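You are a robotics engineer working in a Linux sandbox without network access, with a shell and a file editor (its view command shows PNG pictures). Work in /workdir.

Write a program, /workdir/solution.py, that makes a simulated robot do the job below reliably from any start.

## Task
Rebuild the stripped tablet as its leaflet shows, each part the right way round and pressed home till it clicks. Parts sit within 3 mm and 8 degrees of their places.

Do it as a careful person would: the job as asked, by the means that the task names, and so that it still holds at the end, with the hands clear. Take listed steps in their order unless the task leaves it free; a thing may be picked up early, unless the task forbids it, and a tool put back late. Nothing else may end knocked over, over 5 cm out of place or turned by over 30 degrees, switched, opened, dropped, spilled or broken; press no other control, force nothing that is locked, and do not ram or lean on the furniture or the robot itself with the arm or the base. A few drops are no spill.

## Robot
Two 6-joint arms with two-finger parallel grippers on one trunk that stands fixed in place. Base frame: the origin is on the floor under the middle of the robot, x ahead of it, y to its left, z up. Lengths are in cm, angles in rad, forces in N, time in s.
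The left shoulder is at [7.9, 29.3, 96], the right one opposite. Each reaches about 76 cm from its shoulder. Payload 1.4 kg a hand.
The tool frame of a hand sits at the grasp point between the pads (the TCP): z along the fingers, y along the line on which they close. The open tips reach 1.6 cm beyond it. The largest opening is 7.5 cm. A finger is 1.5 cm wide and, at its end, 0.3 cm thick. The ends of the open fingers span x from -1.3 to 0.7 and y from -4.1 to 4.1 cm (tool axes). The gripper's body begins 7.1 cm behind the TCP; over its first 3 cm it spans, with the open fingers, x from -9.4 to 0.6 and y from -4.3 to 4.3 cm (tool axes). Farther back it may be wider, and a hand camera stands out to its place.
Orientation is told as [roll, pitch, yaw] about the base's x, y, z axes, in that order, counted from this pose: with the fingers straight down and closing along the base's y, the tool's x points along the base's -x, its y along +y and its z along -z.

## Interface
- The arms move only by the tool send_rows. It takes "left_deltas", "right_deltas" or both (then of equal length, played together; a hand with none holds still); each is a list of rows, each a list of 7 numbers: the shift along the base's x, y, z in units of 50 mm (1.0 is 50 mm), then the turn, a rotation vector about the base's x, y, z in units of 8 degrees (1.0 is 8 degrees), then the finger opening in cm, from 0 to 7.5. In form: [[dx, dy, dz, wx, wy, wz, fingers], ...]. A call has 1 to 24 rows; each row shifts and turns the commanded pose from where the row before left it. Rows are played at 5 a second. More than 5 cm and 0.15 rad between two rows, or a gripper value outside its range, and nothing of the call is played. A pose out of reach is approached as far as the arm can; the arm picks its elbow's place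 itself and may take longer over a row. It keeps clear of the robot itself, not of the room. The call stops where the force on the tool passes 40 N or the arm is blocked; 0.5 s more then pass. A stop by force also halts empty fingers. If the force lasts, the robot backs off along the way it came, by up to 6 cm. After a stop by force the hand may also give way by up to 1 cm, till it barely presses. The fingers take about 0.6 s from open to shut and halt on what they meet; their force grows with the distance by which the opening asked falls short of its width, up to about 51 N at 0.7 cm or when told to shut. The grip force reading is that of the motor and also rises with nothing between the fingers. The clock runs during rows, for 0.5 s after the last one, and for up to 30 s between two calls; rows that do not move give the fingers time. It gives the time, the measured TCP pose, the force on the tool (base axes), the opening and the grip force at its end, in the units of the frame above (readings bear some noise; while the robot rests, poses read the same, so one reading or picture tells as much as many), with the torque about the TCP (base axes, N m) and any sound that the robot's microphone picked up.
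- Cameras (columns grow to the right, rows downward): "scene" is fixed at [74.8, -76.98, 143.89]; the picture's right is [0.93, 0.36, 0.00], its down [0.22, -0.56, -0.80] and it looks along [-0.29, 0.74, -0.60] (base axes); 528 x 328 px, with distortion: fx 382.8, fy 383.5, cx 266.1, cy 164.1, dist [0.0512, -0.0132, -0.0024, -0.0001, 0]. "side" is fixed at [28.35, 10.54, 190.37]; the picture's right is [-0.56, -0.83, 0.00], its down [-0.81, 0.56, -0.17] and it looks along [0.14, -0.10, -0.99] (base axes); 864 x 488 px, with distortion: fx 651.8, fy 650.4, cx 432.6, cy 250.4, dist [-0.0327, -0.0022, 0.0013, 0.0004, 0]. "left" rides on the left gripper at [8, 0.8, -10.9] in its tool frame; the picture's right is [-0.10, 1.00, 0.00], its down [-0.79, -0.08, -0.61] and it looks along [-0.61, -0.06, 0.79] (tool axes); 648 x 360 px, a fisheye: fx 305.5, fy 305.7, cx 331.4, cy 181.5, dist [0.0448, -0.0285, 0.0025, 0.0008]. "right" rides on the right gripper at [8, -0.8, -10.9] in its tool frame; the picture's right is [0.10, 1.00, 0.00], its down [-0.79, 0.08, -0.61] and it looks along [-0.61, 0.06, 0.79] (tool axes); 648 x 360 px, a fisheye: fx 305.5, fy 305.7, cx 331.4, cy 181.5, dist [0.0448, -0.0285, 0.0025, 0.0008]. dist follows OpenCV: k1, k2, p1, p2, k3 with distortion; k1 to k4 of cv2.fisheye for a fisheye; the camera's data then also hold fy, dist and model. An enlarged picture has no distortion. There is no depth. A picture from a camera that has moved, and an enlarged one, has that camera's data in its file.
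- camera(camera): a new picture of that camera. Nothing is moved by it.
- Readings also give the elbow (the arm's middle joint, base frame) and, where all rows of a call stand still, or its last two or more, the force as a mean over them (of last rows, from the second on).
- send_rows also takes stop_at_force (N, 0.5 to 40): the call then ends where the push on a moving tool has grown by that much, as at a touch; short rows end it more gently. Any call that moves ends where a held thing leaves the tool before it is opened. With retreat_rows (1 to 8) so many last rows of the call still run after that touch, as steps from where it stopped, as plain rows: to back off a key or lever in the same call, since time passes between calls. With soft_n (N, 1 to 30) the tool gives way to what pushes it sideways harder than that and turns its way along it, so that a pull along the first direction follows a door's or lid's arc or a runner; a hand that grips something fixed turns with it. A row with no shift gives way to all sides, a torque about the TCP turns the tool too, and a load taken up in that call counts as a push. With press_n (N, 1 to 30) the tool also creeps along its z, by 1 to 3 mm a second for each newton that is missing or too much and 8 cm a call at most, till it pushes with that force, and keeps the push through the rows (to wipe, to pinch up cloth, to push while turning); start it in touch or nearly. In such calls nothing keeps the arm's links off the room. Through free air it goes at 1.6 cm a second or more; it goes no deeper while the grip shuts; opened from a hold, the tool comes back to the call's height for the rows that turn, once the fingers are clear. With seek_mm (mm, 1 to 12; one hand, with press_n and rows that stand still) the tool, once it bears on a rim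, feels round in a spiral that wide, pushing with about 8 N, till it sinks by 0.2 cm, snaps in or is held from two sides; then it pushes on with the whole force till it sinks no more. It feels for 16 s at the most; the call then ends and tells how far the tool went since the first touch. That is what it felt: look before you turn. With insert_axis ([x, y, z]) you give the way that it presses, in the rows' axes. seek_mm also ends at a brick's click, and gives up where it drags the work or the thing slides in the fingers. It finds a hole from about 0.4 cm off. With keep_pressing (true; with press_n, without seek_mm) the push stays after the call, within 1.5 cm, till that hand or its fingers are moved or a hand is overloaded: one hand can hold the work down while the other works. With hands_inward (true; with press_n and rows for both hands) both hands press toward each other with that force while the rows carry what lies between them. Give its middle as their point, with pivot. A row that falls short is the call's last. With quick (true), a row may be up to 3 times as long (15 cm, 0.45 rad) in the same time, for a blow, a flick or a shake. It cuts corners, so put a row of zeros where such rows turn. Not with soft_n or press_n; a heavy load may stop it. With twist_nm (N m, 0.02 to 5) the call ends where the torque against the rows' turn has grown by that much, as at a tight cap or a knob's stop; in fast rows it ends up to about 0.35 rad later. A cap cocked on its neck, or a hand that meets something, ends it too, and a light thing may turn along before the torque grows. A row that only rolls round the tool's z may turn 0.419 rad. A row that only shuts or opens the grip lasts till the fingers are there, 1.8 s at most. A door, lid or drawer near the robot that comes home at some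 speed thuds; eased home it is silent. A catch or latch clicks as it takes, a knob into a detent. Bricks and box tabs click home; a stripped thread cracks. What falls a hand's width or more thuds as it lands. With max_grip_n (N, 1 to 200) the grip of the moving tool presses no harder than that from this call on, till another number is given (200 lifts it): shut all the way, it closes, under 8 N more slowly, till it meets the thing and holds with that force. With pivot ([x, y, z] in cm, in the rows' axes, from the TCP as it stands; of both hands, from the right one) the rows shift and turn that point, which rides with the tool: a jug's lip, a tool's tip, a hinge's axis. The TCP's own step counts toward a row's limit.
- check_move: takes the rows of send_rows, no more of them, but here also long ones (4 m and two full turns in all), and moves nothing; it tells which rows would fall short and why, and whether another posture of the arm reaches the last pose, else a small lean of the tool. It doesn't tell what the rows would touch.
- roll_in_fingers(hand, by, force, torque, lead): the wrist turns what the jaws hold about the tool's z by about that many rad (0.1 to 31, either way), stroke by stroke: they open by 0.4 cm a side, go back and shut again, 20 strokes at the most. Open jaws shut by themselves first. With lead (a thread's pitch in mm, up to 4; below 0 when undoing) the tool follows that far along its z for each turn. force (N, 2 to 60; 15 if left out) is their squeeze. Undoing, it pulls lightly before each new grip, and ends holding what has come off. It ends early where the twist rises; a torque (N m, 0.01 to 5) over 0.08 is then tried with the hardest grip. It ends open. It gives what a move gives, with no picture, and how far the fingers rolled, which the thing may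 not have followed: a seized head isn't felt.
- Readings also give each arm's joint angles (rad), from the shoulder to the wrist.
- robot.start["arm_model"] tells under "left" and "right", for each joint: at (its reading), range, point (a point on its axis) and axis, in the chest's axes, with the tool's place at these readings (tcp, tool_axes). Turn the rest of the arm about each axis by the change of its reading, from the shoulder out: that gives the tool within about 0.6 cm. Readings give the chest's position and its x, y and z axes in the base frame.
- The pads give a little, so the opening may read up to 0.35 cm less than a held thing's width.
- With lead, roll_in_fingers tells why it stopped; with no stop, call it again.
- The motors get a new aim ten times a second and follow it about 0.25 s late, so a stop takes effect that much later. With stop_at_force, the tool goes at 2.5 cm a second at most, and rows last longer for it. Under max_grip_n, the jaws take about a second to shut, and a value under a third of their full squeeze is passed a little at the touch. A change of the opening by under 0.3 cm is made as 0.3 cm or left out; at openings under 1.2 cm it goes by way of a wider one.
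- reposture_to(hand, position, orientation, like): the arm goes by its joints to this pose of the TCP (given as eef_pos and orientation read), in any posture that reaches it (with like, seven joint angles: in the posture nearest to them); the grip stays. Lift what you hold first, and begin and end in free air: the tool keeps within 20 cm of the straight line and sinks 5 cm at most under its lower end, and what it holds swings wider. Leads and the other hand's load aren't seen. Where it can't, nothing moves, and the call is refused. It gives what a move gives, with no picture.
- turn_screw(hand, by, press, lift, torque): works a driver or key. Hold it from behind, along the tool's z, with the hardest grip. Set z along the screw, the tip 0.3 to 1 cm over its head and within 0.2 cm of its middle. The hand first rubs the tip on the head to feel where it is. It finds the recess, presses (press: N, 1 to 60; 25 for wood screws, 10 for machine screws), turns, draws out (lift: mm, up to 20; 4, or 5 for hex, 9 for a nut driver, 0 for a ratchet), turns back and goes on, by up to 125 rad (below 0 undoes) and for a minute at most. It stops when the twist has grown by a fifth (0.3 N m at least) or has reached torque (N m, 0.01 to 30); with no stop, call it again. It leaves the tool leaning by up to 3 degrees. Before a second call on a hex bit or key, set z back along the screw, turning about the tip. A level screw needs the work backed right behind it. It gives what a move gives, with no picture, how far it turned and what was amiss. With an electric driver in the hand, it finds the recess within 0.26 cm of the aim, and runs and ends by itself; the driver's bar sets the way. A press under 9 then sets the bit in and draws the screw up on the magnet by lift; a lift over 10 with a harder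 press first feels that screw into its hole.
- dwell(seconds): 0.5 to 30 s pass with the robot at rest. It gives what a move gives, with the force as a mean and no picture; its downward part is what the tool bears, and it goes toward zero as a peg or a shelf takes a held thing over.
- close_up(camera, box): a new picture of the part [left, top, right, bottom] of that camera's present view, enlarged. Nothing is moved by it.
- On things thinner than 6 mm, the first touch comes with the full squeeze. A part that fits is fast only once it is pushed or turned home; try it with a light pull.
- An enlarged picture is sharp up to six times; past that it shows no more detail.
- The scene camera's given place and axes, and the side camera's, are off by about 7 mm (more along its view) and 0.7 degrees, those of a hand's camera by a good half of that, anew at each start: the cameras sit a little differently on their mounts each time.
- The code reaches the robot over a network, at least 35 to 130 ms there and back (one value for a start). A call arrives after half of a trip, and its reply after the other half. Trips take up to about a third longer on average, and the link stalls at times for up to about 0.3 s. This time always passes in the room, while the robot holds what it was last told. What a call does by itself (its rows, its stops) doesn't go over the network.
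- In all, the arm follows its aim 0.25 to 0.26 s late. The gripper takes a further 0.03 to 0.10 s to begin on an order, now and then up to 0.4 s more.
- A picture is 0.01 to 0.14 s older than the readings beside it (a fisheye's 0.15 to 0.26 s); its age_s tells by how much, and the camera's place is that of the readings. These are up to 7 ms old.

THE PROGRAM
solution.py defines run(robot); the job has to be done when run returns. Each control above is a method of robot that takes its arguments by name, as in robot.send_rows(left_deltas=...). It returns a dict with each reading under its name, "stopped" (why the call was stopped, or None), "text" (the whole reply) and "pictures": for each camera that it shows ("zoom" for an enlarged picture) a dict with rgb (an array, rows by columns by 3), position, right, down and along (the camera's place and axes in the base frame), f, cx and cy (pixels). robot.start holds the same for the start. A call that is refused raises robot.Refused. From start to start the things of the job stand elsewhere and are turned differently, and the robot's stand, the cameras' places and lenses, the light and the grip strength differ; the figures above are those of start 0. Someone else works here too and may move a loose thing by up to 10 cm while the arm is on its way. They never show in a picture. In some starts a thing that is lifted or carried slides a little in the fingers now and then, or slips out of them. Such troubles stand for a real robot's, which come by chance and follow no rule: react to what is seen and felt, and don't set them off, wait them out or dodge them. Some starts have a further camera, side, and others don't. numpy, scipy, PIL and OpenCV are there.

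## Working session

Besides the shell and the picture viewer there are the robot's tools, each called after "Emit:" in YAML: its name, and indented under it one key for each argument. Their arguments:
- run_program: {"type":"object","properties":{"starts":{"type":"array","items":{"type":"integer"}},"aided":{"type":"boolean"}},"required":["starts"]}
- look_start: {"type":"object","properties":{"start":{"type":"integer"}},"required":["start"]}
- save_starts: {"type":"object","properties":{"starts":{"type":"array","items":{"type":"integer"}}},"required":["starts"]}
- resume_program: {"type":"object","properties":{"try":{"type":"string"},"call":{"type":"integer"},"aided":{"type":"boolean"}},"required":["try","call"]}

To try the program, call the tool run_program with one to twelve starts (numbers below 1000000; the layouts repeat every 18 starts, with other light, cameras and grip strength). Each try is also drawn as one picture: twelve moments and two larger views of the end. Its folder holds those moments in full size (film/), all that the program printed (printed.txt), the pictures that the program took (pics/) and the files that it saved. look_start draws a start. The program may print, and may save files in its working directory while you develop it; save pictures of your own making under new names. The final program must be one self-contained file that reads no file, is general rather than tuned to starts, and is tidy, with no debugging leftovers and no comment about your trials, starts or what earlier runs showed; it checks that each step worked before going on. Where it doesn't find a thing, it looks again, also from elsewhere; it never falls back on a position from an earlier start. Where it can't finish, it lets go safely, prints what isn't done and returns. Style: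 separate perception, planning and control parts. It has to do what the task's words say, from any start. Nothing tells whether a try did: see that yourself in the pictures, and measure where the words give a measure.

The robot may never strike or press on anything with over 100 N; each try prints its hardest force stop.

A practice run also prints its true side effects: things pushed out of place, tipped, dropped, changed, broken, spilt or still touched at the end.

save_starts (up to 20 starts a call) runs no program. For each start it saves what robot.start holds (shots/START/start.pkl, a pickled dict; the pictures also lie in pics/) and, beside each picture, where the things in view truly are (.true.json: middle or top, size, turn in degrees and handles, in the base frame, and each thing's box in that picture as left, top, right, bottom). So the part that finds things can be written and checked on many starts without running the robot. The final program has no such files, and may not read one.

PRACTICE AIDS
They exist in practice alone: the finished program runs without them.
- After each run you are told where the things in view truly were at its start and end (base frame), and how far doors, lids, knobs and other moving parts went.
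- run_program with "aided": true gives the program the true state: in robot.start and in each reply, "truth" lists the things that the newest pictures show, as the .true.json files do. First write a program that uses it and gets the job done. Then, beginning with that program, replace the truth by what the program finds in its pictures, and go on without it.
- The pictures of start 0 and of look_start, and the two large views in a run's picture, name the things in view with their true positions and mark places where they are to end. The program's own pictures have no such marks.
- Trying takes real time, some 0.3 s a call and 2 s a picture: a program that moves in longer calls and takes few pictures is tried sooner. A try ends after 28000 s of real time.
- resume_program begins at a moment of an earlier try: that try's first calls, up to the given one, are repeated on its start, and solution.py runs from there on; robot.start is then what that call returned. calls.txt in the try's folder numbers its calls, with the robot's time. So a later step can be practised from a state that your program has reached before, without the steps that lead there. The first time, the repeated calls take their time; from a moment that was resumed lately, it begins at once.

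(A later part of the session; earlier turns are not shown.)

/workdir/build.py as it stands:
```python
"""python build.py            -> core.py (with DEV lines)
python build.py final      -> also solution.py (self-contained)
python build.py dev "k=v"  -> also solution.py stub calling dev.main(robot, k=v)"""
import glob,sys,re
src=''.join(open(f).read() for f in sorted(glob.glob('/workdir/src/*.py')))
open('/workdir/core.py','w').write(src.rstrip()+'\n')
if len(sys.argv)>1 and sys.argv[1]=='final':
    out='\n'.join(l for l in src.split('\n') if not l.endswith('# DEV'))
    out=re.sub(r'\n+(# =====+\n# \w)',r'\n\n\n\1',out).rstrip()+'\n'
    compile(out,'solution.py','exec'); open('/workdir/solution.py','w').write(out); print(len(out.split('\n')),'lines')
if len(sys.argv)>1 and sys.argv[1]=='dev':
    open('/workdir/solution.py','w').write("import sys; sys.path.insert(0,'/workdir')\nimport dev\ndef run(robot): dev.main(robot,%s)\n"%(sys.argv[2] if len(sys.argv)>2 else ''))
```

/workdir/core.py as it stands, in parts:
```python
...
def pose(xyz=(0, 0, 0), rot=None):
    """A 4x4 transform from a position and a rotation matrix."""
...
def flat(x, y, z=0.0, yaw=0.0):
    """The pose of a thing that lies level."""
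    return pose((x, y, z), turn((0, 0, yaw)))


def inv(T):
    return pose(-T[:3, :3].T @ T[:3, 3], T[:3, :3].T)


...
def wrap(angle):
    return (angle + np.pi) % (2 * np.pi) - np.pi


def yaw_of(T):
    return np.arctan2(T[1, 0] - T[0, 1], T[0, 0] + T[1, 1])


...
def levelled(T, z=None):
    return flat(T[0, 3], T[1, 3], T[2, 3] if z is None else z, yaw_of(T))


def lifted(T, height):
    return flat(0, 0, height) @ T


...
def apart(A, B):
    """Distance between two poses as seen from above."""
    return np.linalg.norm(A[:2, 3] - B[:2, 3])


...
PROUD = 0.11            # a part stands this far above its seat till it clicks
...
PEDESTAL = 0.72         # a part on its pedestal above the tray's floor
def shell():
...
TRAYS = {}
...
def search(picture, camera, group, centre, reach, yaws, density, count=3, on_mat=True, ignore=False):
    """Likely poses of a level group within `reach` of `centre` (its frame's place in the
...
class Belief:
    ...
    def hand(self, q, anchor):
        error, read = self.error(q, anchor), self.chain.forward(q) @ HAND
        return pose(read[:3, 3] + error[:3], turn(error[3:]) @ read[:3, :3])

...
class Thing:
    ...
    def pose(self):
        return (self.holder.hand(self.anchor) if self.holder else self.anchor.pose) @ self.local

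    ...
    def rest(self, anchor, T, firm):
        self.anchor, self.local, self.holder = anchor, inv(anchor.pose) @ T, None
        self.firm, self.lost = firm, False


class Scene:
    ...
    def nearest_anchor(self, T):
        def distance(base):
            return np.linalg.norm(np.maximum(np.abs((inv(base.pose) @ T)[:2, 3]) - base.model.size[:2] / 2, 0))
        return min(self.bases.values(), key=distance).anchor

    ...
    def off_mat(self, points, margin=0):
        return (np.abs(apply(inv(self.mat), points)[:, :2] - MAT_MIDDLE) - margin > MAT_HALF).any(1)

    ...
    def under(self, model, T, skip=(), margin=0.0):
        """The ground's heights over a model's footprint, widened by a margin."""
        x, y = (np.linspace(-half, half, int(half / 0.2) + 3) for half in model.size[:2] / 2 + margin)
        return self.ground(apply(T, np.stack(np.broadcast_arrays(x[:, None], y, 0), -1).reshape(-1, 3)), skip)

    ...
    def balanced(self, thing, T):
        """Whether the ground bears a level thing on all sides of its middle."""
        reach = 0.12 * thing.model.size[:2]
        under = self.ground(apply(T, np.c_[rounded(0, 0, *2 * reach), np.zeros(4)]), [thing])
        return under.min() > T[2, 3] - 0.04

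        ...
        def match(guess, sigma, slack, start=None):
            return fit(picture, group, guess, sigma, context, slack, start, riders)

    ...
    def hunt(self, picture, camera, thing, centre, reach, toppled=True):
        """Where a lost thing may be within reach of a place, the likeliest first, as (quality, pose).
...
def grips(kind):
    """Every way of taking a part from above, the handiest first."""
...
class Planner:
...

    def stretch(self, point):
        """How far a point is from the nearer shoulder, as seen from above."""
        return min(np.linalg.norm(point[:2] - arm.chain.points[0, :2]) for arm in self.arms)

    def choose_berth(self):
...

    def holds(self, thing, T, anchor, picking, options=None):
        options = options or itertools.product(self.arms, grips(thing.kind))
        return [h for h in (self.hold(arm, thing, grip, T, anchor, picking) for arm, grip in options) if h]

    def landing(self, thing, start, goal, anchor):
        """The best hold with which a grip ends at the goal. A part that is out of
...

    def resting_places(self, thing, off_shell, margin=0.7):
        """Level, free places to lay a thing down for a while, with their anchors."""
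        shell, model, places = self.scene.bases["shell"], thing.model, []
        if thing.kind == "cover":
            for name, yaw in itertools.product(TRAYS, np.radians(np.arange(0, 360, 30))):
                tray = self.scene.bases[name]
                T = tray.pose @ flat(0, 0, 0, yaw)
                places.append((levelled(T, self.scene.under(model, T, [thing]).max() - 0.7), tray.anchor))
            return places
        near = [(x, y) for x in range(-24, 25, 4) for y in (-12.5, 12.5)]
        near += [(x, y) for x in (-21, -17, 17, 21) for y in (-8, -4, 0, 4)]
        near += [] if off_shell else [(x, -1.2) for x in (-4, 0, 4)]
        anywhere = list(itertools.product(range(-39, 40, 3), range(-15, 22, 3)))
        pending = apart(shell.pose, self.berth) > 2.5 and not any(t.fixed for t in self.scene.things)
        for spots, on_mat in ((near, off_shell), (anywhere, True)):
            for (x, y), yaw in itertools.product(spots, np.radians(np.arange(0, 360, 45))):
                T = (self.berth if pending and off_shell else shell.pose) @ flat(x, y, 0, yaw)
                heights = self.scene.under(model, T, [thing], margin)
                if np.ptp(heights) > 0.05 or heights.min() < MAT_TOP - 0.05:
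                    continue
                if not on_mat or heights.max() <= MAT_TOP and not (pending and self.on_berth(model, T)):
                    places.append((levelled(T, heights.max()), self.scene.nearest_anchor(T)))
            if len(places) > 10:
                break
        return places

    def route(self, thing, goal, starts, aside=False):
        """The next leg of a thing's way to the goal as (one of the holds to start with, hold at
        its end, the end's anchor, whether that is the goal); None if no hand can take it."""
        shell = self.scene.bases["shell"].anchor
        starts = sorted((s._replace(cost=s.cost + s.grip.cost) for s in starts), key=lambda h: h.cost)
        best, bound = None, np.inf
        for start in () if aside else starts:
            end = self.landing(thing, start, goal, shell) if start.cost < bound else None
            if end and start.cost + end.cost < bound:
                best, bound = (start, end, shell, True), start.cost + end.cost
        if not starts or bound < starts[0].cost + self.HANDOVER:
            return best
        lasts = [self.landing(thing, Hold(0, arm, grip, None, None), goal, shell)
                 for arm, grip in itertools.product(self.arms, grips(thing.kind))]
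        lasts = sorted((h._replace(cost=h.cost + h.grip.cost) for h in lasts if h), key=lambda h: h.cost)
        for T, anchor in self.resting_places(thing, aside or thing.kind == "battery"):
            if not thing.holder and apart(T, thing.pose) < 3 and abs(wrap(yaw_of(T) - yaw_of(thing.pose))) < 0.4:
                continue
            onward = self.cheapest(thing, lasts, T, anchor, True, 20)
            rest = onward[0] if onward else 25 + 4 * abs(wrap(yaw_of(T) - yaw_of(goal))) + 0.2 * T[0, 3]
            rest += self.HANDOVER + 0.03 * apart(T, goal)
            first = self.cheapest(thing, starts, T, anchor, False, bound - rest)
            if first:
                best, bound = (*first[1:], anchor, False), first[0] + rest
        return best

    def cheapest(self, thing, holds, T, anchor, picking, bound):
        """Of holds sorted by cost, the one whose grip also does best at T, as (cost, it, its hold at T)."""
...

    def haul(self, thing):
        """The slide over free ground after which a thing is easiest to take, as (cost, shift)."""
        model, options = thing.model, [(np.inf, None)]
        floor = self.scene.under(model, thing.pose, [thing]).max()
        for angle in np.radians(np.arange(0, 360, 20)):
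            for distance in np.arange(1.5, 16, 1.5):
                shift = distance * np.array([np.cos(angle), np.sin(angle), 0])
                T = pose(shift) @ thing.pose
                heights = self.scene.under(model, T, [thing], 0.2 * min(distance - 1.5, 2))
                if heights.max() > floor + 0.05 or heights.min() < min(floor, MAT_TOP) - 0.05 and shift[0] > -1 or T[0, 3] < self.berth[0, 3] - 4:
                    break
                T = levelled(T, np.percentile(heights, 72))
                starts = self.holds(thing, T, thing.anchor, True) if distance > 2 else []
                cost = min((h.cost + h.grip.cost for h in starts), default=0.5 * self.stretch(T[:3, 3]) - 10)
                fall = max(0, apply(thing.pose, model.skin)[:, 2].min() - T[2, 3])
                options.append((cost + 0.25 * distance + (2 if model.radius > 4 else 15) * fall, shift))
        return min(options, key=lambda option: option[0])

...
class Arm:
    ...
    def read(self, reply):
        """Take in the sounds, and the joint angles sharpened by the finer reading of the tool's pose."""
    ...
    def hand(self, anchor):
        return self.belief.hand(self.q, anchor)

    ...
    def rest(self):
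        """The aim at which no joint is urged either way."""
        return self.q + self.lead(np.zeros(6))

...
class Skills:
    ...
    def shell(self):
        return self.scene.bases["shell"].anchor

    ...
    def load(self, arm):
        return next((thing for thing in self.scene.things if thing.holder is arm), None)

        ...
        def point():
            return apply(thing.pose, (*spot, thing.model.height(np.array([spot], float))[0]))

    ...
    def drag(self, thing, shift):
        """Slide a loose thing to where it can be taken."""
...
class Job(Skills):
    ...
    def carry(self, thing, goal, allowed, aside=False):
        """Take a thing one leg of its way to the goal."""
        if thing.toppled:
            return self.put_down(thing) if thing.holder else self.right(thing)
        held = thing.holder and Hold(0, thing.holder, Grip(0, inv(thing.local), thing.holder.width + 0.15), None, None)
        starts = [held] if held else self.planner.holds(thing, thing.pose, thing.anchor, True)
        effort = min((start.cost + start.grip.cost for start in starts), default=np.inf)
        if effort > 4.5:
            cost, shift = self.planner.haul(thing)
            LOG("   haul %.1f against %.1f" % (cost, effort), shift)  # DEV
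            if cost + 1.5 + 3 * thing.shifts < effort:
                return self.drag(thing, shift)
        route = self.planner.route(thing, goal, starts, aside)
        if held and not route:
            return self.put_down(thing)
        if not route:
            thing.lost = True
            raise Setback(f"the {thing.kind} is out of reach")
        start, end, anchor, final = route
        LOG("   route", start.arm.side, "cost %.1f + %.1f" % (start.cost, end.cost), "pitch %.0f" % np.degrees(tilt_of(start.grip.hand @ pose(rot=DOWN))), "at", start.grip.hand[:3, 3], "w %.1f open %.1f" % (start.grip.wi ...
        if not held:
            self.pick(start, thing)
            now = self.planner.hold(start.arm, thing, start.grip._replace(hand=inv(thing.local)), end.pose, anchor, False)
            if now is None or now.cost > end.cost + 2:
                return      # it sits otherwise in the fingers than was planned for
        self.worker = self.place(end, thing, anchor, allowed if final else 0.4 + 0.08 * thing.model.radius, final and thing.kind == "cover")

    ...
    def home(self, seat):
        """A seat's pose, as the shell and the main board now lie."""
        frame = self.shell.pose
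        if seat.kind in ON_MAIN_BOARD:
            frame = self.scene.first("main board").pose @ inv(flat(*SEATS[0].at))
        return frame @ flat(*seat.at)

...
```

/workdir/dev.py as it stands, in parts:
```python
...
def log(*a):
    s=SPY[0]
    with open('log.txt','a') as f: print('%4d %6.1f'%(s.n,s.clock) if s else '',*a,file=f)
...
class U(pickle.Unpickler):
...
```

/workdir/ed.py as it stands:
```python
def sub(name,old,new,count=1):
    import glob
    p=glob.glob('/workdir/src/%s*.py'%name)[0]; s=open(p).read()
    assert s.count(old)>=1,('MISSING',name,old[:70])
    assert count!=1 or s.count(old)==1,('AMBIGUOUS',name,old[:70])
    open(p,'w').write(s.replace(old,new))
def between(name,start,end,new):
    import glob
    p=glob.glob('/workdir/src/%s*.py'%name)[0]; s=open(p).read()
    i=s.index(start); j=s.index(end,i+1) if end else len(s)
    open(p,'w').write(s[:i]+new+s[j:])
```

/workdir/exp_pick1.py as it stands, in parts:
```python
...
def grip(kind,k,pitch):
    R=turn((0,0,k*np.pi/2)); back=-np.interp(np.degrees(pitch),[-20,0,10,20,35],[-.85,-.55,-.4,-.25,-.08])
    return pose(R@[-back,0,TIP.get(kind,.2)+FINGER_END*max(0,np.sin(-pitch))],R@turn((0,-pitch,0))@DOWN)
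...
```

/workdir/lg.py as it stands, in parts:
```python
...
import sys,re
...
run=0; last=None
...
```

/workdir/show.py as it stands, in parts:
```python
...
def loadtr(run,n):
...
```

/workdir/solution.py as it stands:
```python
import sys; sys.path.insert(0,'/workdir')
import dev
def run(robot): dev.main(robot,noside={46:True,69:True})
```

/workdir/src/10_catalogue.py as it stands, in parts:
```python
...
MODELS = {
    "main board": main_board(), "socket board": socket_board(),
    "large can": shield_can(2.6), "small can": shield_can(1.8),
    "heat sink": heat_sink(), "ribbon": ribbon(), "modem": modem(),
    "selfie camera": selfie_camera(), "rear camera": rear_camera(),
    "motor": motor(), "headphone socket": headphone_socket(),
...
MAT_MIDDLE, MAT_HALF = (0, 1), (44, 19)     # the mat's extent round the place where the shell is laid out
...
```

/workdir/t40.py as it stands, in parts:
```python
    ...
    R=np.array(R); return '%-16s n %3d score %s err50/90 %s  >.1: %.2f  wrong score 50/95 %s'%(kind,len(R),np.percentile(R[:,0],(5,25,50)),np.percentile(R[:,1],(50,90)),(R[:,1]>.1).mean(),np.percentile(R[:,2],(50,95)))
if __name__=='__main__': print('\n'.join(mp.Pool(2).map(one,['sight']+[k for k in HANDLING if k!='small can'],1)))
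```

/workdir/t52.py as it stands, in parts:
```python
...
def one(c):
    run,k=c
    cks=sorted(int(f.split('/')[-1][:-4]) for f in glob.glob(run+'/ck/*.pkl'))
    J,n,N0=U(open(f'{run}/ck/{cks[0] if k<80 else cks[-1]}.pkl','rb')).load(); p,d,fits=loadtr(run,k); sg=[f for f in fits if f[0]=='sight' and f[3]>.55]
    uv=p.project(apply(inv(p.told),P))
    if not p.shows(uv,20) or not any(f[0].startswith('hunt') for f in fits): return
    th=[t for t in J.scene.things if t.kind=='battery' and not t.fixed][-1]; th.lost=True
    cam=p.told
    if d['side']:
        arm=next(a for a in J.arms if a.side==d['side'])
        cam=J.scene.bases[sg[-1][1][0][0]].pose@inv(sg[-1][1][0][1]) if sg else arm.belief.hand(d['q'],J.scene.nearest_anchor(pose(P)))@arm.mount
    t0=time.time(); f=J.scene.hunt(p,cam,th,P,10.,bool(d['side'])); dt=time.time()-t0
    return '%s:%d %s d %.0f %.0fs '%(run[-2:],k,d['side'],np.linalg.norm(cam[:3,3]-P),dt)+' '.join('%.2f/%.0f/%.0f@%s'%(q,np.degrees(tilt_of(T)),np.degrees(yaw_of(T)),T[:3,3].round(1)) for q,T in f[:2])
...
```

```bash
cd /workdir; cat > t54.py <<'E'
import dev,core,time,sys,glob
from dev import *
from show import loadtr
class S: pass
SPY[0]=S(); core.LOG=print
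J,n,N0=U(open('runs/034_start69/ck/1208.pkl','rb')).load()
th=[t for t in J.scene.things if t.kind=='battery' and not t.fixed][0]
import re
L=open('runs/034_start69/log.txt').read().split('\n')
ks=[int(re.search(r'#(\d+)',l)[1]) for l in L if re.match(r'\s*1236 ',l) and '#' in l]
print(set(ks))
p,d,fits=loadtr('runs/034_start69',ks[-1])
sg=[f for f in fits if f[0]=='sight' and f[3]>.55]
cam=J.scene.bases[sg[-1][1][0][0]].pose@inv(sg[-1][1][0][1])
th.lost=True
f=J.scene.hunt(p,cam,th,np.array([58.3,-8.2,75.4]),5.)
q,T=f[0]; th.rest(J.scene.nearest_anchor(T),T,False); print(q,T)
st=J.planner.holds(th,th.pose,th.anchor,True)
for h in sorted(st,key=lambda h:h.cost+h.grip.cost)[:8]: print(h.arm.side,round(h.cost,1),round(h.grip.cost,1),h.grip.hand[:3,3],h.opening)
t=time.time(); print(J.planner.haul(th),time.time()-t)
seat=J.left[0]; goal=lifted(J.home(seat),PROUD)
t=time.time(); r=J.planner.route(th,goal,st); print(r and (r[0].cost,r[1].cost),time.time()-t)
print(len(J.planner.resting_places(th,True)))
print(TRAYS, J.scene.bases['large tray'].pose if 'large tray' in J.scene.bases else J.scene.bases.keys(), J.scene.mat, J.shell.pose)
E
python t54.py; grep -n "haul" runs/034_start69/log.txt | head -5;  python - <<'E'
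import re
L=[l for l in open('/workdir/runs/034_start69/log.txt') if re.match(r'\s*123[06] ',l)]
print(''.join(L[:30]))
E
```

```text
{359}
0.8205222210998618 [[-0.618 -0.776 -0.13  58.283]
 [ 0.783 -0.622 -0.012 -8.244]
 [-0.071 -0.109  0.991 75.421]
 [ 0.     0.     0.     1.   ]]
right 0.0 0.4 [0.   0.25 0.24] 7.5
right 0.0 1.0 [-0.   -1.35  0.24] 7.5
right 0.0 1.0 [0.   1.85 0.24] 7.5
right 0.0 1.1 [0.   3.6  0.24] 7.5
right 0.7 0.6 [0.   2.   0.24] 7.5
right 0.0 1.5 [0.    0.159 0.24 ] 7.5
right 0.0 1.5 [0.   3.45 0.24] 7.5
right 0.0 2.1 [-0.    -1.441  0.24 ] 7.5
(np.float64(1.4294129351210578), array([-2.298,  1.928,  0.   ])) 10.323179244995117
None 0.5893449783325195
30
{'large tray': [('large can', np.float64(-9.29), np.float64(-10.35)), ('small can', np.float64(-4.11), np.float64(-10.35)), ('heat sink', np.float64(2.58), np.float64(-10.35)), ('modem', np.float64(9.479999999999999), np.float64(-10.35)), ('main board', np.float64(-5.837630424033085), np.float64(-3.8499999999999996)), ('socket board', np.float64(3.962369575966915), np.float64(-3.8499999999999996)), ('motor', np.float64(9.799999999999999), np.float64(-3.8499999999999996)), ('battery', np.float64(-6.500000000000001), np.float64(6.5)), ('battery', np.float64(2.0999999999999988), np.float64(6.5)), ('ribbon', np.float64(8.599999999999998), np.float64(6.5))], 'small tray': [('rear camera', np.float64(-7.249999999999999), np.float64(-3.3)), ('selfie camera', np.float64(-2.999999999999999), np.float64(-3.3)), ('headphone socket', np.float64(1.3500000000000008), np.float64(-3.3)), ('antenna', np.float64(6.550000000000001), np.float64(-3.3)), ('speaker', np.float64(-5.4), np.float64(2.45)), ('speaker', np.float64(-0.40000000000000036), np.float64(2.45)), ('antenna', np.float64(5.0), np.float64(2.45))]} [[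  0.084   0.996   0.     55.764]
 [ -0.996   0.084   0.    -10.453]
 [  0.      0.      1.     74.65 ]
 [  0.      0.      0.      1.   ]] [[ 0.005  1.     0.    53.377]
 [-1.     0.005  0.    18.306]
 [ 0.     0.     1.    74.55 ]
 [ 0.     0.     0.     1.   ]] [[ 0.008  1.     0.    50.409]
 [-1.     0.008  0.    18.623]
 [ 0.     0.     1.    74.55 ]
 [ 0.     0.     0.     1.   ]]
1115:1208 1402.6    haul 3.3 against 5.7 [-6.  0.  0.]
1230 1446.1         #357 sight 0.87 541
1230 1446.1         #357 measure battery 0.34 187
1230 1446.1         #357 measure battery 0.43 250
1230 1446.1         #357 measure battery 0.53 349
1230 1446.1         #357 hunt battery q=0.87 0.89 593
1230 1446.1         #357 hunt battery q=0.27 0.47 315
1230 1446.1         #357 hunt battery q=0.23 0.50 220
1230 1446.1         #357 hunt battery q=0.23 0.51 222
1230 1446.1         #357 measure battery 0.91 607
1230 1446.1         #357 measure battery 0.91 607
1230 1446.1    dragged to [58.32  -8.242 75.354] yaw 128 tilt 8
1230 1446.1    SETBACK the battery is out of reach
1236 1463.7         #359 sight 0.90 1153
1236 1463.7         #359 hunt battery q=0.63 0.78 203
1236 1463.7         #359 hunt battery q=0.43 0.75 197
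1236 1463.7         #359 hunt battery q=0.81 0.88 227
1236 1463.7         #359 hunt battery q=0.38 0.85 143
1236 1463.7         #359 hunt battery q=0.39 0.86 145
1236 1463.7         #359 hunt battery q=0.60 0.73 194
1236 1463.7         #359 hunt battery q=0.83 0.90 235
1236 1463.7         #359 hunt battery q=0.62 0.72 191
1236 1463.7         #359 hunt battery q=0.53 0.65 167
1236 1463.7         #359 hunt battery q=0.40 0.70 182
1236 1463.7         #359 hunt battery q=0.72 0.78 207
1236 1463.7         #359 hunt battery q=0.31 0.57 147
1236 1463.7         #359 hunt battery q=0.26 0.46 126
1236 1463.7         #359 hunt battery q=0.29 0.55 140
1236 1463.7    found battery 0.83 [58.264 -8.248 75.444] yaw 129 tilt 7
1236 1463.7    SETBACK the battery is out of reach
```

```bash
cd /workdir; cp -r src src_034; cat > e34.py <<'E'
from ed import *
sub('35','''    def resting_places(self, thing, off_shell, margin=0.7):
        """Level, free places to lay a thing down for a while, with their anchors."""''','''    def resting_places(self, thing, off_shell, margin=0.7, enough=10):
        """Level, free places to lay a thing down for a while, with their anchors: round
        the shell and, if those are not enough, all over the mat."""''')
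sub('35','''            if len(places) > 10:
                break''','''            if len(places) > enough:
                break''')
sub('35','''        for T, anchor in self.resting_places(thing, aside or thing.kind == "battery"):
            if not thing.holder and apart(T, thing.pose) < 3 and abs(wrap(yaw_of(T) - yaw_of(thing.pose))) < 0.4:
                continue
            onward = self.cheapest(thing, lasts, T, anchor, True, 20)
            rest = onward[0] if onward else 25 + 4 * abs(wrap(yaw_of(T) - yaw_of(goal))) + 0.2 * T[0, 3]
            rest += self.HANDOVER + 0.03 * apart(T, goal)
            first = self.cheapest(thing, starts, T, anchor, False, bound - rest)
            if first:
                best, bound = (*first[1:], anchor, False), first[0] + rest
        return best
''','''        for enough in (10, np.inf):
            for T, anchor in self.resting_places(thing, aside or thing.kind == "battery", enough=enough):
                if not thing.holder and apart(T, thing.pose) < 3 and abs(wrap(yaw_of(T) - yaw_of(thing.pose))) < 0.4:
                    continue
                onward = self.cheapest(thing, lasts, T, anchor, True, 20)
                rest = onward[0] if onward else 25 + 4 * abs(wrap(yaw_of(T) - yaw_of(goal))) + 0.2 * T[0, 3]
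                rest += self.HANDOVER + 0.03 * apart(T, goal)
                first = self.cheapest(thing, starts, T, anchor, False, bound - rest)
                if first:
                    best, bound = (*first[1:], anchor, False), first[0] + rest
            if bound < starts[0].cost + 4 * self.HANDOVER:
                break
        return best
''')
E
python e34.py; python build.py; sed -i 's/print(r and (r\[0\].cost,r\[1\].cost),time.time()-t)/print(r and (r[0].arm.side,r[0].cost,r[1].cost,r[1].pose[:3,3]),time.time()-t)/' t54.py; python t54.py | tail -8 | cut -c1-200
```

```text
 [  0.      0.      1.     74.65 ]
 [  0.      0.      0.      1.   ]] [[ 0.005  1.     0.    53.377]
 [-1.     0.005  0.    18.306]
 [ 0.     0.     1.    74.55 ]
 [ 0.     0.     0.     1.   ]] [[ 0.008  1.     0.    50.409]
 [-1.     0.008  0.    18.623]
 [ 0.     0.     1.    74.55 ]
 [ 0.     0.     0.     1.   ]]
```

```bash
cd /workdir; sed -i '$d' t54.py; python t54.py | tail -3 | cut -c1-200; python lg.py 034_start48 1123 1272 | cut -c1-200 | grep -v servo | head -50;  python lg.py 034_start68 551 604 | cut -c1-200 | head -30
```

```text
(np.float64(1.4294129351210578), array([-2.298,  1.928,  0.   ])) 10.280326843261719
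None 3.9394171237945557
30
1123 DONE battery [0.021 0.029 0. 0. 0. 0.004] TRUE tablet battery [47.5, 17.0, 74.9] yaw -90.0 tilt 0 z [74.6, 75.2]
1123 CHECKPOINT 1123 == fit battery pics 361 real 2346s cpu 214s
1123 haul 1.6 against 7.2 [-4.229 1.539 0.]
1123 slide battery right spot [-1.5 -2.9 0.64] shift [-4.229 1.539 0.] pitch 20
1137 went [-5.943 2.026 -1.091] hand turned [-0.002 0.06 0.01] lag [0.006 0.002 0.035 0.03 0.015 0.003]
1138 went [-5.874 2.031 -1.076] hand turned [-0.002 0.058 0.009] lag [-0.007 -0.013 0.025 -0.002 0.024 -0.003]
1139 went [-5.78 2.015 -1.069] hand turned [-0.002 0.055 0.008] lag [-0.019 -0.028 0.014 -0.031 0.031 -0.01]
1145 dragged to [56.706 -21.143 75.32] yaw -59 tilt 0
1145 route right cost 2.7 + 1.7 pitch 28 at [-0. -3.359 0.24] w 5.6 open 6.1 7.5 final tilt 0.00
1157 closed w 5.51 tips at [-0.004 -3.551 0.325]
1172 landed [0.218 -0.215 0.101 -0.007 -0.004 -0.001] gap 0.06 drop 0.00
1192 landed [0.003 0.019 0.206 0.001 0.012 0.001] gap 0.17 drop 0.00
1195 landed [0.014 0.024 0.173 0. 0.011 0.001] gap 0.14 drop 0.00
1198 landed [0.021 0.024 0.143 -0.001 0.01 0.001] gap 0.11 drop 0.00
1199 HEARD heard: pop
1202 lies [0.02 0.036 0. 0. 0. 0.002]
1202 refasten socket board
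1216 pushed 12 lag 4.0 tip [-0.033 -0.528 0.488]
1217 pushed 18 lag 5.5 tip [-0.043 -0.524 0.479]
1218 pushed 24 lag 7.0 tip [-0.046 -0.514 0.486]
1219 pushed 30 lag 8.5 tip [-0.04 -0.513 0.477]
1222 refasten ribbon
1233 pushed 12 lag 4.8 tip [0.012 -0.131 0.22]
1234 pushed 18 lag 6.7 tip [0.015 -0.14 0.211]
1235 pushed 24 lag 8.6 tip [0.024 -0.126 0.208]
1236 pushed 30 lag 10.5 tip [0.003 -0.168 0.227]
1240 refasten motor
1251 pushed 12 lag 6.0 tip [0.092 0.072 0.334]
1252 pushed 18 lag 8.3 tip [0.092 0.082 0.322]
1253 pushed 24 lag 10.7 tip [0.086 0.052 0.326]
1254 pushed 30 lag 13.0 tip [0.105 0.065 0.314]
1266 pushed 12 lag 5.3 tip [-0.265 -0.172 0.447]
1270 DONE battery [0.015 0.034 0. 0. 0. 0.004] 
1270 CHECKPOINT 1270 == fit cover pics 397 real 2586s cpu 233s
1270 route left cost 1.5 + 0.1 pitch 28 at [-0. -0.159 1.9] w 2.4 open 3.4 4.359999999999999 final tilt 0.00
551 DONE modem [0.002 -0.001 0. 0. 0. -0.003] TRUE modem [40.2, 27.4, 74.8] yaw -90.0 tilt 0 z [74.6, 75.0]
551 CHECKPOINT 551 == fit selfie camera pics 184 real 1424s cpu 149s
551 route left cost 0.2 + 0.2 pitch 10 at [0.4 -0. 0.14] w 1.6 open 2.6 3.6 final tilt 0.00
   servo x3 e 0.6
565 closed w 1.52 tips at [0.471 -0.005 0.175]
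   servo x3 e 0.7
580 landed [0.124 -0.007 0.031 0.005 -0.007 0.007] gap 0.02 drop 0.00
585 SLID [0.087 0.011 -0.059 0.017 -0.008 -0.014]
   servo x1 e 1.8
587 HEARD heard: pop
   servo x3 e 1.3
597 landed [0.076 0.009 -0.019 0.031 -0.008 -0.] gap -0.05 drop 0.00
601 lies [0.078 -0.008 0. 0. 0. 0.009]
602 DONE selfie camera [-0.005 -0.005 0. 0. 0. 0.01] 
602 CHECKPOINT 602 == fit rear camera pics 201 real 1517s cpu 154s
602 route left cost 0.1 + 0.2 pitch 10 at [0.4 -0. 0.25] w 1.9 open 2.9 3.9 final tilt 0.00
```

```bash
cd /workdir; grep -n "HEARD\|== fit\|refasten\|DONE" runs/034_start48/log.txt | tail -16 | cut -c1-150; grep -n "HEARD\|== fit\|refasten\|DONE" runs/034_start68/log.txt | sed -n 19,30p | cut -c1-150; grep -n "class Ear" -A32 src/40_arm.py
```

```text
1009:1071 1342.9    HEARD heard: snap
1013:1075 1346.6    DONE speaker [ 0.014  0.011  0.     0.     0.    -0.002] TRUE tablet speaker [43.7, 3.9, 74.9] yaw -90.0 tilt 0 z [74.6, 75.3]
1014:1075 1346.6 CHECKPOINT 1075 == fit battery pics 346 real 2261s cpu 209s
1055:1119 1399.8    HEARD heard: snap
1059:1123 1403.5    DONE battery [0.021 0.029 0.    0.    0.    0.004] TRUE tablet battery [47.5, 17.0, 74.9] yaw -90.0 tilt 0 z [74.6, 75.2]
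1060:1123 1403.5 CHECKPOINT 1123 == fit battery pics 361 real 2346s cpu 214s
1139:1199 1499.8    HEARD heard: pop
1140:1200 1501.5    HEARD heard: snap
1144:1202 1502.3    refasten socket board
1154:1222 1532.8    refasten ribbon
1164:1240 1555.7    refasten motor
1177:1266 1586.6    HEARD heard: snap
1181:1270 1590.3    DONE battery [0.015 0.034 0.    0.    0.    0.004] 
1182:1270 1590.3 CHECKPOINT 1270 == fit cover pics 397 real 2586s cpu 233s
1251:1327 1662.0    HEARD heard: snap
1257:1334 1671.5    DONE cover [-0.029  0.02  -0.034  0.002  0.001 -0.001] 
437: 463  629.5 CHECKPOINT 463 == fit modem pics 158 real 1270s cpu 137s
545: 547  738.5    HEARD heard: snap
549: 551  742.3    DONE modem [ 0.002 -0.001  0.     0.     0.    -0.003] TRUE modem [40.2, 27.4, 74.8] yaw -90.0 tilt 0 z [74.6, 75.0]
550: 551  742.3 CHECKPOINT 551 == fit selfie camera pics 184 real 1424s cpu 149s
580: 578  774.8    HEARD heard: snap
590: 587  783.9    HEARD heard: pop
600: 595  790.9    HEARD heard: snap
609: 602  795.4    DONE selfie camera [-0.005 -0.005  0.     0.     0.     0.01 ] 
610: 602  795.4 CHECKPOINT 602 == fit rear camera pics 201 real 1517s cpu 154s
650: 644  845.6    HEARD heard: snap
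653: 651  852.4    DONE rear camera [ 0.005 -0.004  0.     0.     0.     0.009] 
654: 651  852.4 CHECKPOINT 651 == fit motor pics 216 real 1595s cpu 157s
13:class Ear:
14-    """What the microphone has told since a part was taken in hand."""
15-
16-    def __init__(self):
17-        self.forget()
18-
19-    def forget(self):
20-        self.clicks = 0
21-        self.latched = False    # the part has clicked and not popped loose since
22-        self.strays = 0         # pops that must have come from other parts
23-
24-    def listen(self, reply):
25-        for line in re.findall(r"^heard.*", reply.get("text", ""), re.MULTILINE):
26-            for sound in re.findall(r"snap|click|pop", line):
27-                self.clicks += sound != "pop"
28-                self.strays += sound == "pop" and not self.latched
29-                self.latched = sound != "pop"
30-            LOG("   HEARD", line)  # DEV
31-
32-
33-class Arm:
34-    """One arm, steered joint by joint so that each joint's friction can be made up for."""
35-
36-    def __init__(self, robot, side, ear):
37-        self.robot, self.side, self.ear = robot, side, ear
38-        self.chain = Chain(robot.start, side)
39-        self.belief = Belief(self.chain)
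40-        self.q = None
41-        self.read(robot.start)
42-        self.command, self.aim, self.opening = self.tool, self.q, OPEN
43-        self.told_mount = inv(self.tool) @ Picture(robot.start["pictures"][side]).told
44-        self.mount = inv(HAND) @ self.told_mount
45-        self.play = np.array([PLAY, PLAY])      # going up, going down
```

```bash
cd /workdir; cat >> t54.py <<'E'
for a in J.arms:
    l=[J.planner.landing(th,Hold(0,a,g,None,None),goal,J.shell) for g in grips('battery')]
    print(a.side,sorted(round(h.cost+h.grip.cost,1) for h in l if h)[:5])
pl=J.planner.resting_places(th,True,enough=1e9)
print(sorted({tuple(T[:2,3].round().astype(int).tolist()) for T,_ in pl}))
print(MAT_MIDDLE,MAT_HALF,MODELS['battery'].size,MODELS['large tray'].size)
E
python t54.py | tail -4 | cut -c1-900; grep -n "def tray\|PEDESTAL" -A3 src/10_catalogue.py | head -60
```

```text
left [np.float64(0.7), np.float64(0.8), np.float64(1.1), np.float64(1.3), np.float64(1.3)]
right [np.float64(10.0)]
[(50, 36), (50, 37), (50, 40), (50, 43), (53, 37), (54, 36), (56, 37), (59, 37), (62, 10), (62, 13), (62, 16), (62, 19), (62, 22), (62, 25), (62, 28), (62, 31), (62, 34), (62, 37), (63, 11), (63, 15), (63, 19), (63, 23), (63, 27), (63, 31), (63, 35), (65, 10), (65, 13), (65, 16), (65, 19), (65, 22), (65, 25), (65, 28), (65, 31), (65, 34), (65, 37), (66, 7), (68, 10), (68, 13), (68, 16), (68, 19), (68, 22), (68, 25), (68, 28), (68, 31), (68, 34), (68, 37), (69, 7)]
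(0, 1) (44, 19) [5.6  8.4  0.64] [22.76 25.3   1.  ]
244:PEDESTAL = 0.72         # a part on its pedestal above the tray's floor
245-
246-
247-def shell():
--
259:def tray(rows):
260-    """A tray's model and its pedestals as (kind, x, y); parts lie 3 cm apart in centred rows."""
261-    sizes = [np.array([MODELS[kind].size[:2] for kind in row]) for row in rows]
262-    widths = [s[:, 0].sum() + 3 * (len(s) - 1) for s in sizes]
--
271:            blocks.append(box(x + w / 2, middle, *foot, 0, PEDESTAL - 0.05, (58, 98, 138)))
272-            x += w + 3
273-        y += size[:, 1].max() + 3
274-    return Model(blocks, -9), places
```

```bash
cd /workdir; sed -n 236,284p src/10_catalogue.py; cat src/40_arm.py | sed -n 33,237p
```

```text
ON_MAIN_BOARD = "large can", "small can", "heat sink"

PROUD = 0.11            # a part stands this far above its seat till it clicks
MAT_TOP = 74.2          # height of the work mat
MAT_THICKNESS = 0.2
MAT_MIDDLE, MAT_HALF = (0, 1), (44, 19)     # the mat's extent round the place where the shell is laid out
SHELL_FLOOR = 0.35      # the shell's floor above the mat
TRAY_FLOOR = 0.45       # a tray's floor above the mat
PEDESTAL = 0.72         # a part on its pedestal above the tray's floor


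def shell():
    blocks = [box(0, 0, 24, 16, -SHELL_FLOOR, 0.13, WALL, 1.2), mark(0, 0, 23.56, 15.56, 0.02, GREY, 1.0)]
    for seat in SEATS:
        if seat.colour:
            (x, y, _), (w, h, _) = seat.at, MODELS[seat.kind].size
            blocks += [mark(x, y, 0.6 * w, 0.6 * h, 0, seat.colour), *fence(x, y, w, h, 0, WALL_TOP, 0.095, WALL)]
    for side in (-1, 1):        # the clips for the cover
        blocks += [box(side * 11.68, y, 0.2, 1.0, 0, 0.32, WALL) for y in (-2.18, 5.82)]
        blocks += [box(side * 5.54, y, 1.0, 0.2, 0, 0.32, WALL) for y in (-7.7, 7.67)]
    return Model(blocks, -9)


def tray(rows):
    """A tray's model and its pedestals as (kind, x, y); parts lie 3 cm apart in centred rows."""
    sizes = [np.array([MODELS[kind].size[:2] for kind in row]) for row in rows]
    widths = [s[:, 0].sum() + 3 * (len(s) - 1) for s in sizes]
    depth = sum(s[:, 1].max() + 3 for s in sizes) - 3
    blocks, places = [box(0, 0, max(widths) + 1.6, depth + 1.6, -0.33, 0, GREY, 0.5)], []
    y = -depth / 2
    for row, size, width in zip(rows, sizes, widths):
        x, middle = -width / 2, y + size[:, 1].max() / 2
        for kind, (w, h) in zip(row, size):
            places.append((kind, x + w / 2, middle))
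            foot = max(w - 1, 0.7 * w), max(h - 1, 0.7 * h)
            blocks.append(box(x + w / 2, middle, *foot, 0, PEDESTAL - 0.05, (58, 98, 138)))
            x += w + 3
        y += size[:, 1].max() + 3
    return Model(blocks, -9), places


MODELS["shell"] = shell()
TRAYS = {}
MODELS["large tray"], TRAYS["large tray"] = tray([
    ["large can", "small can", "heat sink", "modem"], ["main board", "socket board", "motor"],
    ["battery", "battery", "ribbon"]])
MODELS["small tray"], TRAYS["small tray"] = tray([
    ["rear camera", "selfie camera", "headphone socket", "antenna"], ["speaker", "speaker", "antenna"]])

class Arm:
    """One arm, steered joint by joint so that each joint's friction can be made up for."""

    def __init__(self, robot, side, ear):
        self.robot, self.side, self.ear = robot, side, ear
        self.chain = Chain(robot.start, side)
        self.belief = Belief(self.chain)
        self.q = None
        self.read(robot.start)
        self.command, self.aim, self.opening = self.tool, self.q, OPEN
        self.told_mount = inv(self.tool) @ Picture(robot.start["pictures"][side]).told
        self.mount = inv(HAND) @ self.told_mount
        self.play = np.array([PLAY, PLAY])      # going up, going down
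        self.parked = self.relaxed = False

    # -- readings

    def read(self, reply):
        """Take in the sounds, and the joint angles sharpened by the finer reading of the tool's pose."""
        self.ear.listen(reply)
        q, position, angles, self.width = (np.array(reply[f"{self.side}_{name}"], float)
                                           for name in ("joint angles", "eef_pos", "orientation", "width"))
        q, R = q[JOINTS], Rotation.from_euler("xyz", angles).as_matrix() @ DOWN
        now, scale = self.chain.forward(q), np.repeat([0.1, 1.0], 3)
        error = np.r_[position - now[:3, 3], rotvec(R @ now[:3, :3].T)] * scale
        J = self.chain.jacobian(q) * scale[:, None]
        self.update(q + np.linalg.solve(J.T @ J + np.eye(6), J.T @ error))

    def update(self, q):
        self.q = q if self.q is None else np.clip(self.q, q - BACKLASH, q + BACKLASH)
        self.tool = self.chain.forward(self.q)

    def hand(self, anchor):
        return self.belief.hand(self.q, anchor)

    def camera(self, anchor):
        return self.hand(anchor) @ self.mount

    def picture(self, view=CLOSE_VIEW):
        reply = self.robot.close_up(camera=self.side, box=view)
        self.ear.listen(reply)
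        picture = Picture(reply["pictures"]["zoom"])
        self.update(self.chain.solve(picture.told @ inv(self.told_mount)))
        hide_hand(picture, self.mount, self.width)
        return picture

    def lever(self, anchor, point):
        """Shift of a point (in the hand's frame) per radian of each joint."""
        wrist = apply(inv(self.chain.tool @ HAND), self.chain.wrist)
        reach = self.hand(anchor)[:3, :3] @ (point - wrist)
        return self.chain.lever(self.q, apply(self.tool @ HAND, wrist) + reach)

    # -- raw motion

    def play_rows(self, rows, **options):
        """Returns what cut the rows short, if anything did."""
        try:
            reply = self.robot.send_rows(**{f"{self.side}_deltas": rows}, **options)
        except self.robot.Refused as refusal:
            return str(refusal)
        self.read(reply)
        short = [line for line in reply["text"].splitlines() if "out of reach" in line]
        return reply["stopped"] or " ".join(short)

    def send(self, aims, **options):
        """Play joint aims, one a row."""
        rows, stride = [], 2.95 if options.get("quick") else 0.98
        aims = self.chain.within(aims, 0.015)
        for aim in aims:
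            T = self.chain.forward(aim)
            shift, spin = T[:3, 3] - self.command[:3, 3], rotvec(T[:3, :3] @ self.command[:3, :3].T)
            count = int(max(np.linalg.norm(shift) / 5, np.linalg.norm(spin) / 0.15) / stride) + 1
            rows += [(np.r_[shift / 5, np.degrees(spin) / 8] / count).tolist() + [self.opening]] * count
            self.command = T
        self.aim, self.relaxed = aims[-1], False
        before = self.q  # DEV
        for first in range(0, len(rows), 24):
            trouble = self.play_rows(rows[first:first + 24], **options)
            if trouble:
                self.recover()
                raise Setback(trouble)
        MOTION(self, before, aims)  # DEV

    def recover(self):
        """After a stop the command is lost: draw back and set it anew."""
        for _ in range(3):
            outward = (self.tool[:3, 3] - self.chain.points[0]) * (1, 1, 0)
            away = unit(unit(outward) * np.clip((38 - np.linalg.norm(outward)) / 25, -0.6, 0.6) + (0, 0, 1))
            self.play_rows([[*(0.25 * away).tolist(), 0, 0, 0, self.opening]] * 4)
            if self.reposture(self.chain.within(self.chain.inverse(pose(away) @ self.tool)[0], 0.15)):
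                return
        self.command = self.tool

    def reposture(self, q):
        """Go to joint angles in one swing; this also tells where the command stands."""
        T = self.chain.forward(q)
        angles = Rotation.from_matrix(T[:3, :3] @ DOWN).as_euler("xyz")
        try:
            reply = self.robot.reposture_to(hand=self.side, position=T[:3, 3].tolist(), orientation=angles.tolist(),
                                            like=np.insert(self.q, 2, 0).tolist())
        except self.robot.Refused:
            return False
        self.read(reply)
        self.aim, self.command, self.relaxed = q, T, False
        return not reply["stopped"]

    def synchronise(self):
        """Set the command anew: hard pushes and the other arm's stops shift it unannounced."""
        self.reposture(self.chain.within(self.rest(), 0.03))

    def fingers(self, opening, **options):
        """Open or shut the fingers, in a row of their own so that it lasts till they are there."""
        if not self.relaxed and np.abs(self.rest() - self.aim).max() > 0.003:
            self.relax()
        self.opening = float(np.clip(opening, 0, OPEN))
        self.send([self.aim], **options)

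    # -- motion that makes up for friction

    def lead(self, direction):
        """How far the aim must run ahead of joints that are to move that way, or to stay."""
        return np.where(direction > 0, self.play[0], np.where(direction < 0, -self.play[1], (self.play[0] - self.play[1]) / 2))

    def rest(self):
        """The aim at which no joint is urged either way."""
        return self.q + self.lead(np.zeros(6))

    def follow(self, path, load=None):
        """Move through joint angles, one a row, and come to rest at the last.
        `load` is added to the aims; without one the move also measures the friction."""
        path = np.array([self.q, *path])
        direction, aims, run = np.zeros(6), [], np.zeros(6)
        for k in range(1, len(path)):
            ahead = path[min(k + 2, len(path) - 1)] - path[k - 1]
            turning = np.where(np.abs(ahead) > 0.003, np.sign(ahead), direction)
            run = np.where(turning == direction, run, 0) + np.abs(path[k] - path[k - 1])
            direction = turning
            aims.append(path[k] + self.lead(direction) + (0 if load is None else load))
        self.send(aims + aims[-1:])
        if load is None:
            self.learn(direction * (run > 0.015))

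    def learn(self, direction):
        """Take note of how far the joints that have just slid freely stay behind their aims."""
        lag = np.clip((self.aim - self.q) * direction, 0.2 * PLAY, 2.5 * PLAY)
        for row, way in enumerate((1, -1)):
            self.play[row] += np.where(direction == way, 0.35 * (lag - self.play[row]), 0)

    def line(self, start, end, pace):
        """Joint angles from start to end, eased, with the tool's height changing evenly
        and its camera clear of the robot."""
        A, B = self.chain.forward(start), self.chain.forward(end)
        length = max(np.linalg.norm(B[:3, 3] - A[:3, 3]) / pace, np.abs(end - start).max() / 0.11)
        path = []
        for share in np.linspace(0, 1, int(1.25 * length) + 3)[1:-1]:
            share = 0.5 * share + 0.25 * (1 - np.cos(np.pi * share))
            T = self.chain.forward(start + share * (end - start))
            T[2, 3] = A[2, 3] + share * (B[2, 3] - A[2, 3])
            T[:2, 3] += unit(T[:2, 3] - self.chain.points[0, :2]) * max(0, -1 - self_clearance(T))
            path.append(self.chain.inverse(T)[0])
        return path + [end]

    def glide(self, goal, pace=1.5, load=None):
        self.follow(self.line(self.q, goal, pace), load)

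    def travel(self, above, goal, pace=4.0):
        """Straight up to one posture and across to another."""
        rise = self.line(self.q, above, 2.0) if np.abs(above - self.q).max() > 0.004 else []
        self.follow(rise + self.line(above, goal, pace))

    def nudge(self, steps):
        """Turn stuck wrist joints by a few milliradians with short pulses."""
        if np.abs(steps).max() > 0.024:
            steps = steps * (np.abs(steps) > 0.008)
            return self.follow([self.q + steps / 2, self.q + steps])
        way, count = np.sign(steps) * (np.abs(steps) > 0.0008), int(np.abs(steps).max() / 0.008) + 1
        self.send([self.q + self.lead(way) + way * (0.007 + 2.8 * np.abs(steps) / count), self.rest()] * count)

    def sink(self, depth, touching=False):
        """Lower the tool (or raise it) by the shoulder alone, while friction holds the other joints.
        Unless it may be touching something, it goes on till it has got there. Returns how far it sank."""
        rate, height = -self.chain.jacobian(self.q)[2, 1], self.tool[2, 3]
        goal, way = self.q[1] + depth / rate, np.sign(depth / rate) * SHOULDER
        for _ in range(1 if touching else 4):
            start, run = self.q + self.lead(way), (goal - self.q[1]) * SHOULDER
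            start += way * max(0, way @ (self.aim - start))
            before, count = self.q, int(abs(run[1] * rate) / 0.35) + 2
            self.send([start + run * min(1, k / count) for k in range(1, count + 2)])
            if not touching and way @ (self.q - before) > 0.004:
                self.learn(way)
            if (goal - self.q[1]) * way[1] * abs(rate) < 0.12 + 0.15 * abs(depth):
                break
        self.relax()
        return height - self.tool[2, 3]

    def dwell(self, seconds):
        self.read(self.robot.dwell(seconds=seconds))

    def relax(self):
        """Take the urge off the joints, so that none slips on later."""
        self.send([self.rest()])
        self.relaxed = True

    def ramp(self, aim, count):
        self.send([self.aim + (aim - self.aim) * min(1, k / count) for k in range(1, count + 2)])
```

```bash
cd /workdir; cat > e35.py <<'E'
from ed import *
sub('35','''        """Level, free places to lay a thing down for a while, with their anchors: round
        the shell and, if those are not enough, all over the mat."""''','''        """Level, free places to lay a thing down for a while, with their anchors: round the
        shell and, if those are not enough, all over the mat and on the broad pedestals."""''')
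sub('35','''            if len(places) > enough:
                break
        return places
''','''            if len(places) > enough:
                return places
        tray = self.scene.bases["large tray"]
        for (kind, x, y), yaw in itertools.product(TRAYS["large tray"], np.radians(np.arange(0, 360, 45))):
            T = tray.pose @ flat(x, y, PEDESTAL - 0.05, yaw)
            if kind in ("main board", "battery") and self.scene.under(model, T, [thing], margin).max() < T[2, 3] + 0.02:
                places.append((T, tray.anchor))
        return places
''')
sub('35','''    def stretch(self, point):
        """How far a point is from the nearer shoulder, as seen from above."""
        return min(np.linalg.norm(point[:2] - arm.chain.points[0, :2]) for arm in self.arms)
''','''    def stretch(self, point, arms=None):
        """How far a point is from the nearer shoulder, as seen from above."""
        return min(np.linalg.norm(point[:2] - arm.chain.points[0, :2]) for arm in arms or self.arms)
''')
sub('35','''    def holds(self, thing, T, anchor, picking, options=None):
        options = options or itertools.product(self.arms, grips(thing.kind))
''','''    def holds(self, thing, T, anchor, picking, arms=None):
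        options = itertools.product(arms or self.arms, grips(thing.kind))
''')
sub('35','''    def haul(self, thing):
        """The slide over free ground after which a thing is easiest to take, as (cost, shift)."""''','''    def haul(self, thing, arms=None):
        """The slide over free ground after which a thing is easiest to take, as (cost, shift)."""''')
sub('35','''starts = self.holds(thing, T, thing.anchor, True) if distance > 2 else []''','''starts = self.holds(thing, T, thing.anchor, True, arms) if distance > 2 else []''')
sub('35','''default=0.5 * self.stretch(T[:3, 3]) - 10)''','''default=0.5 * self.stretch(T[:3, 3], arms) - 10)''')
sub('60','''        if not route:
            thing.lost = True
''','''        if not route:
            nearer = min(self.arms, key=lambda arm: self.planner.stretch(goal[:3, 3], [arm]))
            shift = self.planner.haul(thing, [nearer])[1]
            if shift is not None and thing.shifts < 5:
                return self.drag(thing, shift)
            thing.lost = True
''')
E
python e35.py; grep -n "holds(" src/*; python build.py; echo 'print(J.planner.haul(th,[J.arms[0]]))' >> t54.py; python t54.py | tail -8 | cut -c1-200
```

```text
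src/35_planner.py:112:    def holds(self, thing, T, anchor, picking, arms=None):
src/35_planner.py:307:                starts = self.holds(thing, T, thing.anchor, True, arms) if distance > 2 else []
src/60_job.py:185:        starts = [held] if held else self.planner.holds(thing, thing.pose, thing.anchor, True)
(np.float64(1.4294129351210578), array([-2.298,  1.928,  0.   ])) 10.964813709259033
('right', np.float64(0.4353548982920679), np.float64(0.16861325178246162), array([51.435, -4.96 , 75.32 ])) 4.688730716705322
30
left [np.float64(0.7), np.float64(0.8), np.float64(1.1), np.float64(1.3), np.float64(1.3)]
right [np.float64(10.0)]
[(50, 36), (50, 37), (50, 40), (50, 43), (51, -5), (53, 37), (54, 36), (56, 37), (59, 37), (62, -12), (62, -3), (62, 10), (62, 13), (62, 16), (62, 19), (62, 22), (62, 25), (62, 28), (62, 31), (62, 34)
(0, 1) (44, 19) [5.6  8.4  0.64] [22.76 25.3   1.  ]
(np.float64(4.378523401520091), array([-10.342,   8.678,   0.   ]))
```

```bash
cd /workdir; cat > t55.py <<'E'
"""planner fuzz: every part from random places to its seat, without the robot"""
import dev,core,time,sys,glob,re,multiprocessing as mp
from dev import *
class S: pass
SPY[0]=S(); core.LOG=lambda *a:None; cv2.setNumThreads(1)
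def sim(J,th,goal):
    out=[]
    for _ in range(7):
        starts=J.planner.holds(th,th.pose,th.anchor,True)
        effort=min((s.cost+s.grip.cost for s in starts),default=np.inf)
        shift=None
        if effort>4.5:
            cost,sh=J.planner.haul(th)
            if cost+1.5+3*th.shifts<effort: shift=sh
        if shift is None:
            r=J.planner.route(th,goal,starts)
            if not r:
                nearer=min(J.arms,key=lambda a:J.planner.stretch(goal[:3,3],[a])); shift=J.planner.haul(th,[nearer])[1]
                if shift is None or th.shifts>=5: return out+['STUCK']
                out.append('NOROUTE')
        if shift is not None:
            T=pose(shift)@th.pose; T=levelled(T,np.percentile(J.scene.under(th.model,T,[th]),72)); th.rest(th.anchor,T,False); th.shifts+=1
            out.append('drag%.0f'%np.linalg.norm(shift)); continue
        s,e,a,final=r; out.append('%s%.0f+%.0f'%(s.arm.side[0],s.cost,e.cost))
        if final: return out
        th.rest(a,e.pose,True)
    return out+['LOOP']
def one(c):
    run,seed=c; rng=np.random.default_rng(seed)
    cks=sorted(int(f.split('/')[-1][:-4]) for f in glob.glob(run+'/ck/*.pkl'))[1:]
    k=cks[rng.integers(len(cks))] if rng.random()<.7 else cks[-1-rng.integers(3)]
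    J,n,N0=U(open(f'{run}/ck/{k}.pkl','rb')).load(); seat=J.left[0]
    th=min([t for t in J.scene.things if t.kind==seat.kind and not t.fixed],key=lambda t:apart(t.pose,J.home(seat)))
    goal=lifted(J.home(seat),PROUD)
    for _ in range(50):
        if th.kind in('battery','cover'): p=th.pose[:3,3]+np.r_[rng.uniform(-7,7,2),0]; yaw=yaw_of(th.pose)+rng.normal()*.3
        else: u=rng.random(); p=u*th.pose[:3,3]+(1-u)*goal[:3,3]+np.r_[rng.normal(size=2)*4,0]; yaw=rng.uniform(-3.14,3.14)
        T=flat(*p,yaw); h=J.scene.under(th.model,T,[th])
        T=levelled(T,h.max())
        if J.scene.balanced(th,T) and not J.scene.off_mat(T[None,:3,3])[0]: break
    else: return
    th.rest(J.scene.nearest_anchor(T),T,False); t=time.time()
    try: o=sim(J,th,goal)
    except Exception as e: o=['EXC',repr(e)]
    return run[5:],k,seed,th.kind,T[:3,3].round(1).tolist(),round(float(np.degrees(yaw))),o,round(time.time()-t)
if __name__=='__main__':
    runs=[r for r in glob.glob('runs/034*')+glob.glob('runs/032*') if len(glob.glob(r+'/ck/*'))>15]
    C=[(r,100*i+s+int(sys.argv[1])) for s in range(int(sys.argv[2])) for i,r in enumerate(runs)]
    with mp.Pool(2) as p:
        for r in p.imap_unordered(one,C):
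            if r: print(*r,flush=True)
E
timeout 560 python t55.py 0 20 > fz.out; wc -l fz.out; grep -c "STUCK\|LOOP\|EXC" fz.out; grep "STUCK\|LOOP\|EXC\|NOROUTE" fz.out | head -30
```

```text
474 fz.out
4
032_start60 923 1603 battery [67.5, -31.0, 74.2] -155 ['drag3', 'drag1', 'STUCK'] 0
032_start60 923 1604 battery [67.2, -25.6, 74.2] -158 ['drag3', 'drag2', 'drag1', 'drag1', 'drag1', 'drag1', 'drag1', 'LOOP'] 1
032_start60 923 1605 battery [67.1, -27.6, 74.2] -154 ['drag3', 'drag2', 'drag1', 'drag1', 'drag1', 'drag1', 'drag1', 'LOOP'] 1
034_start66 1196 711 battery [66.5, -14.4, 74.2] -42 ['STUCK'] 0
```

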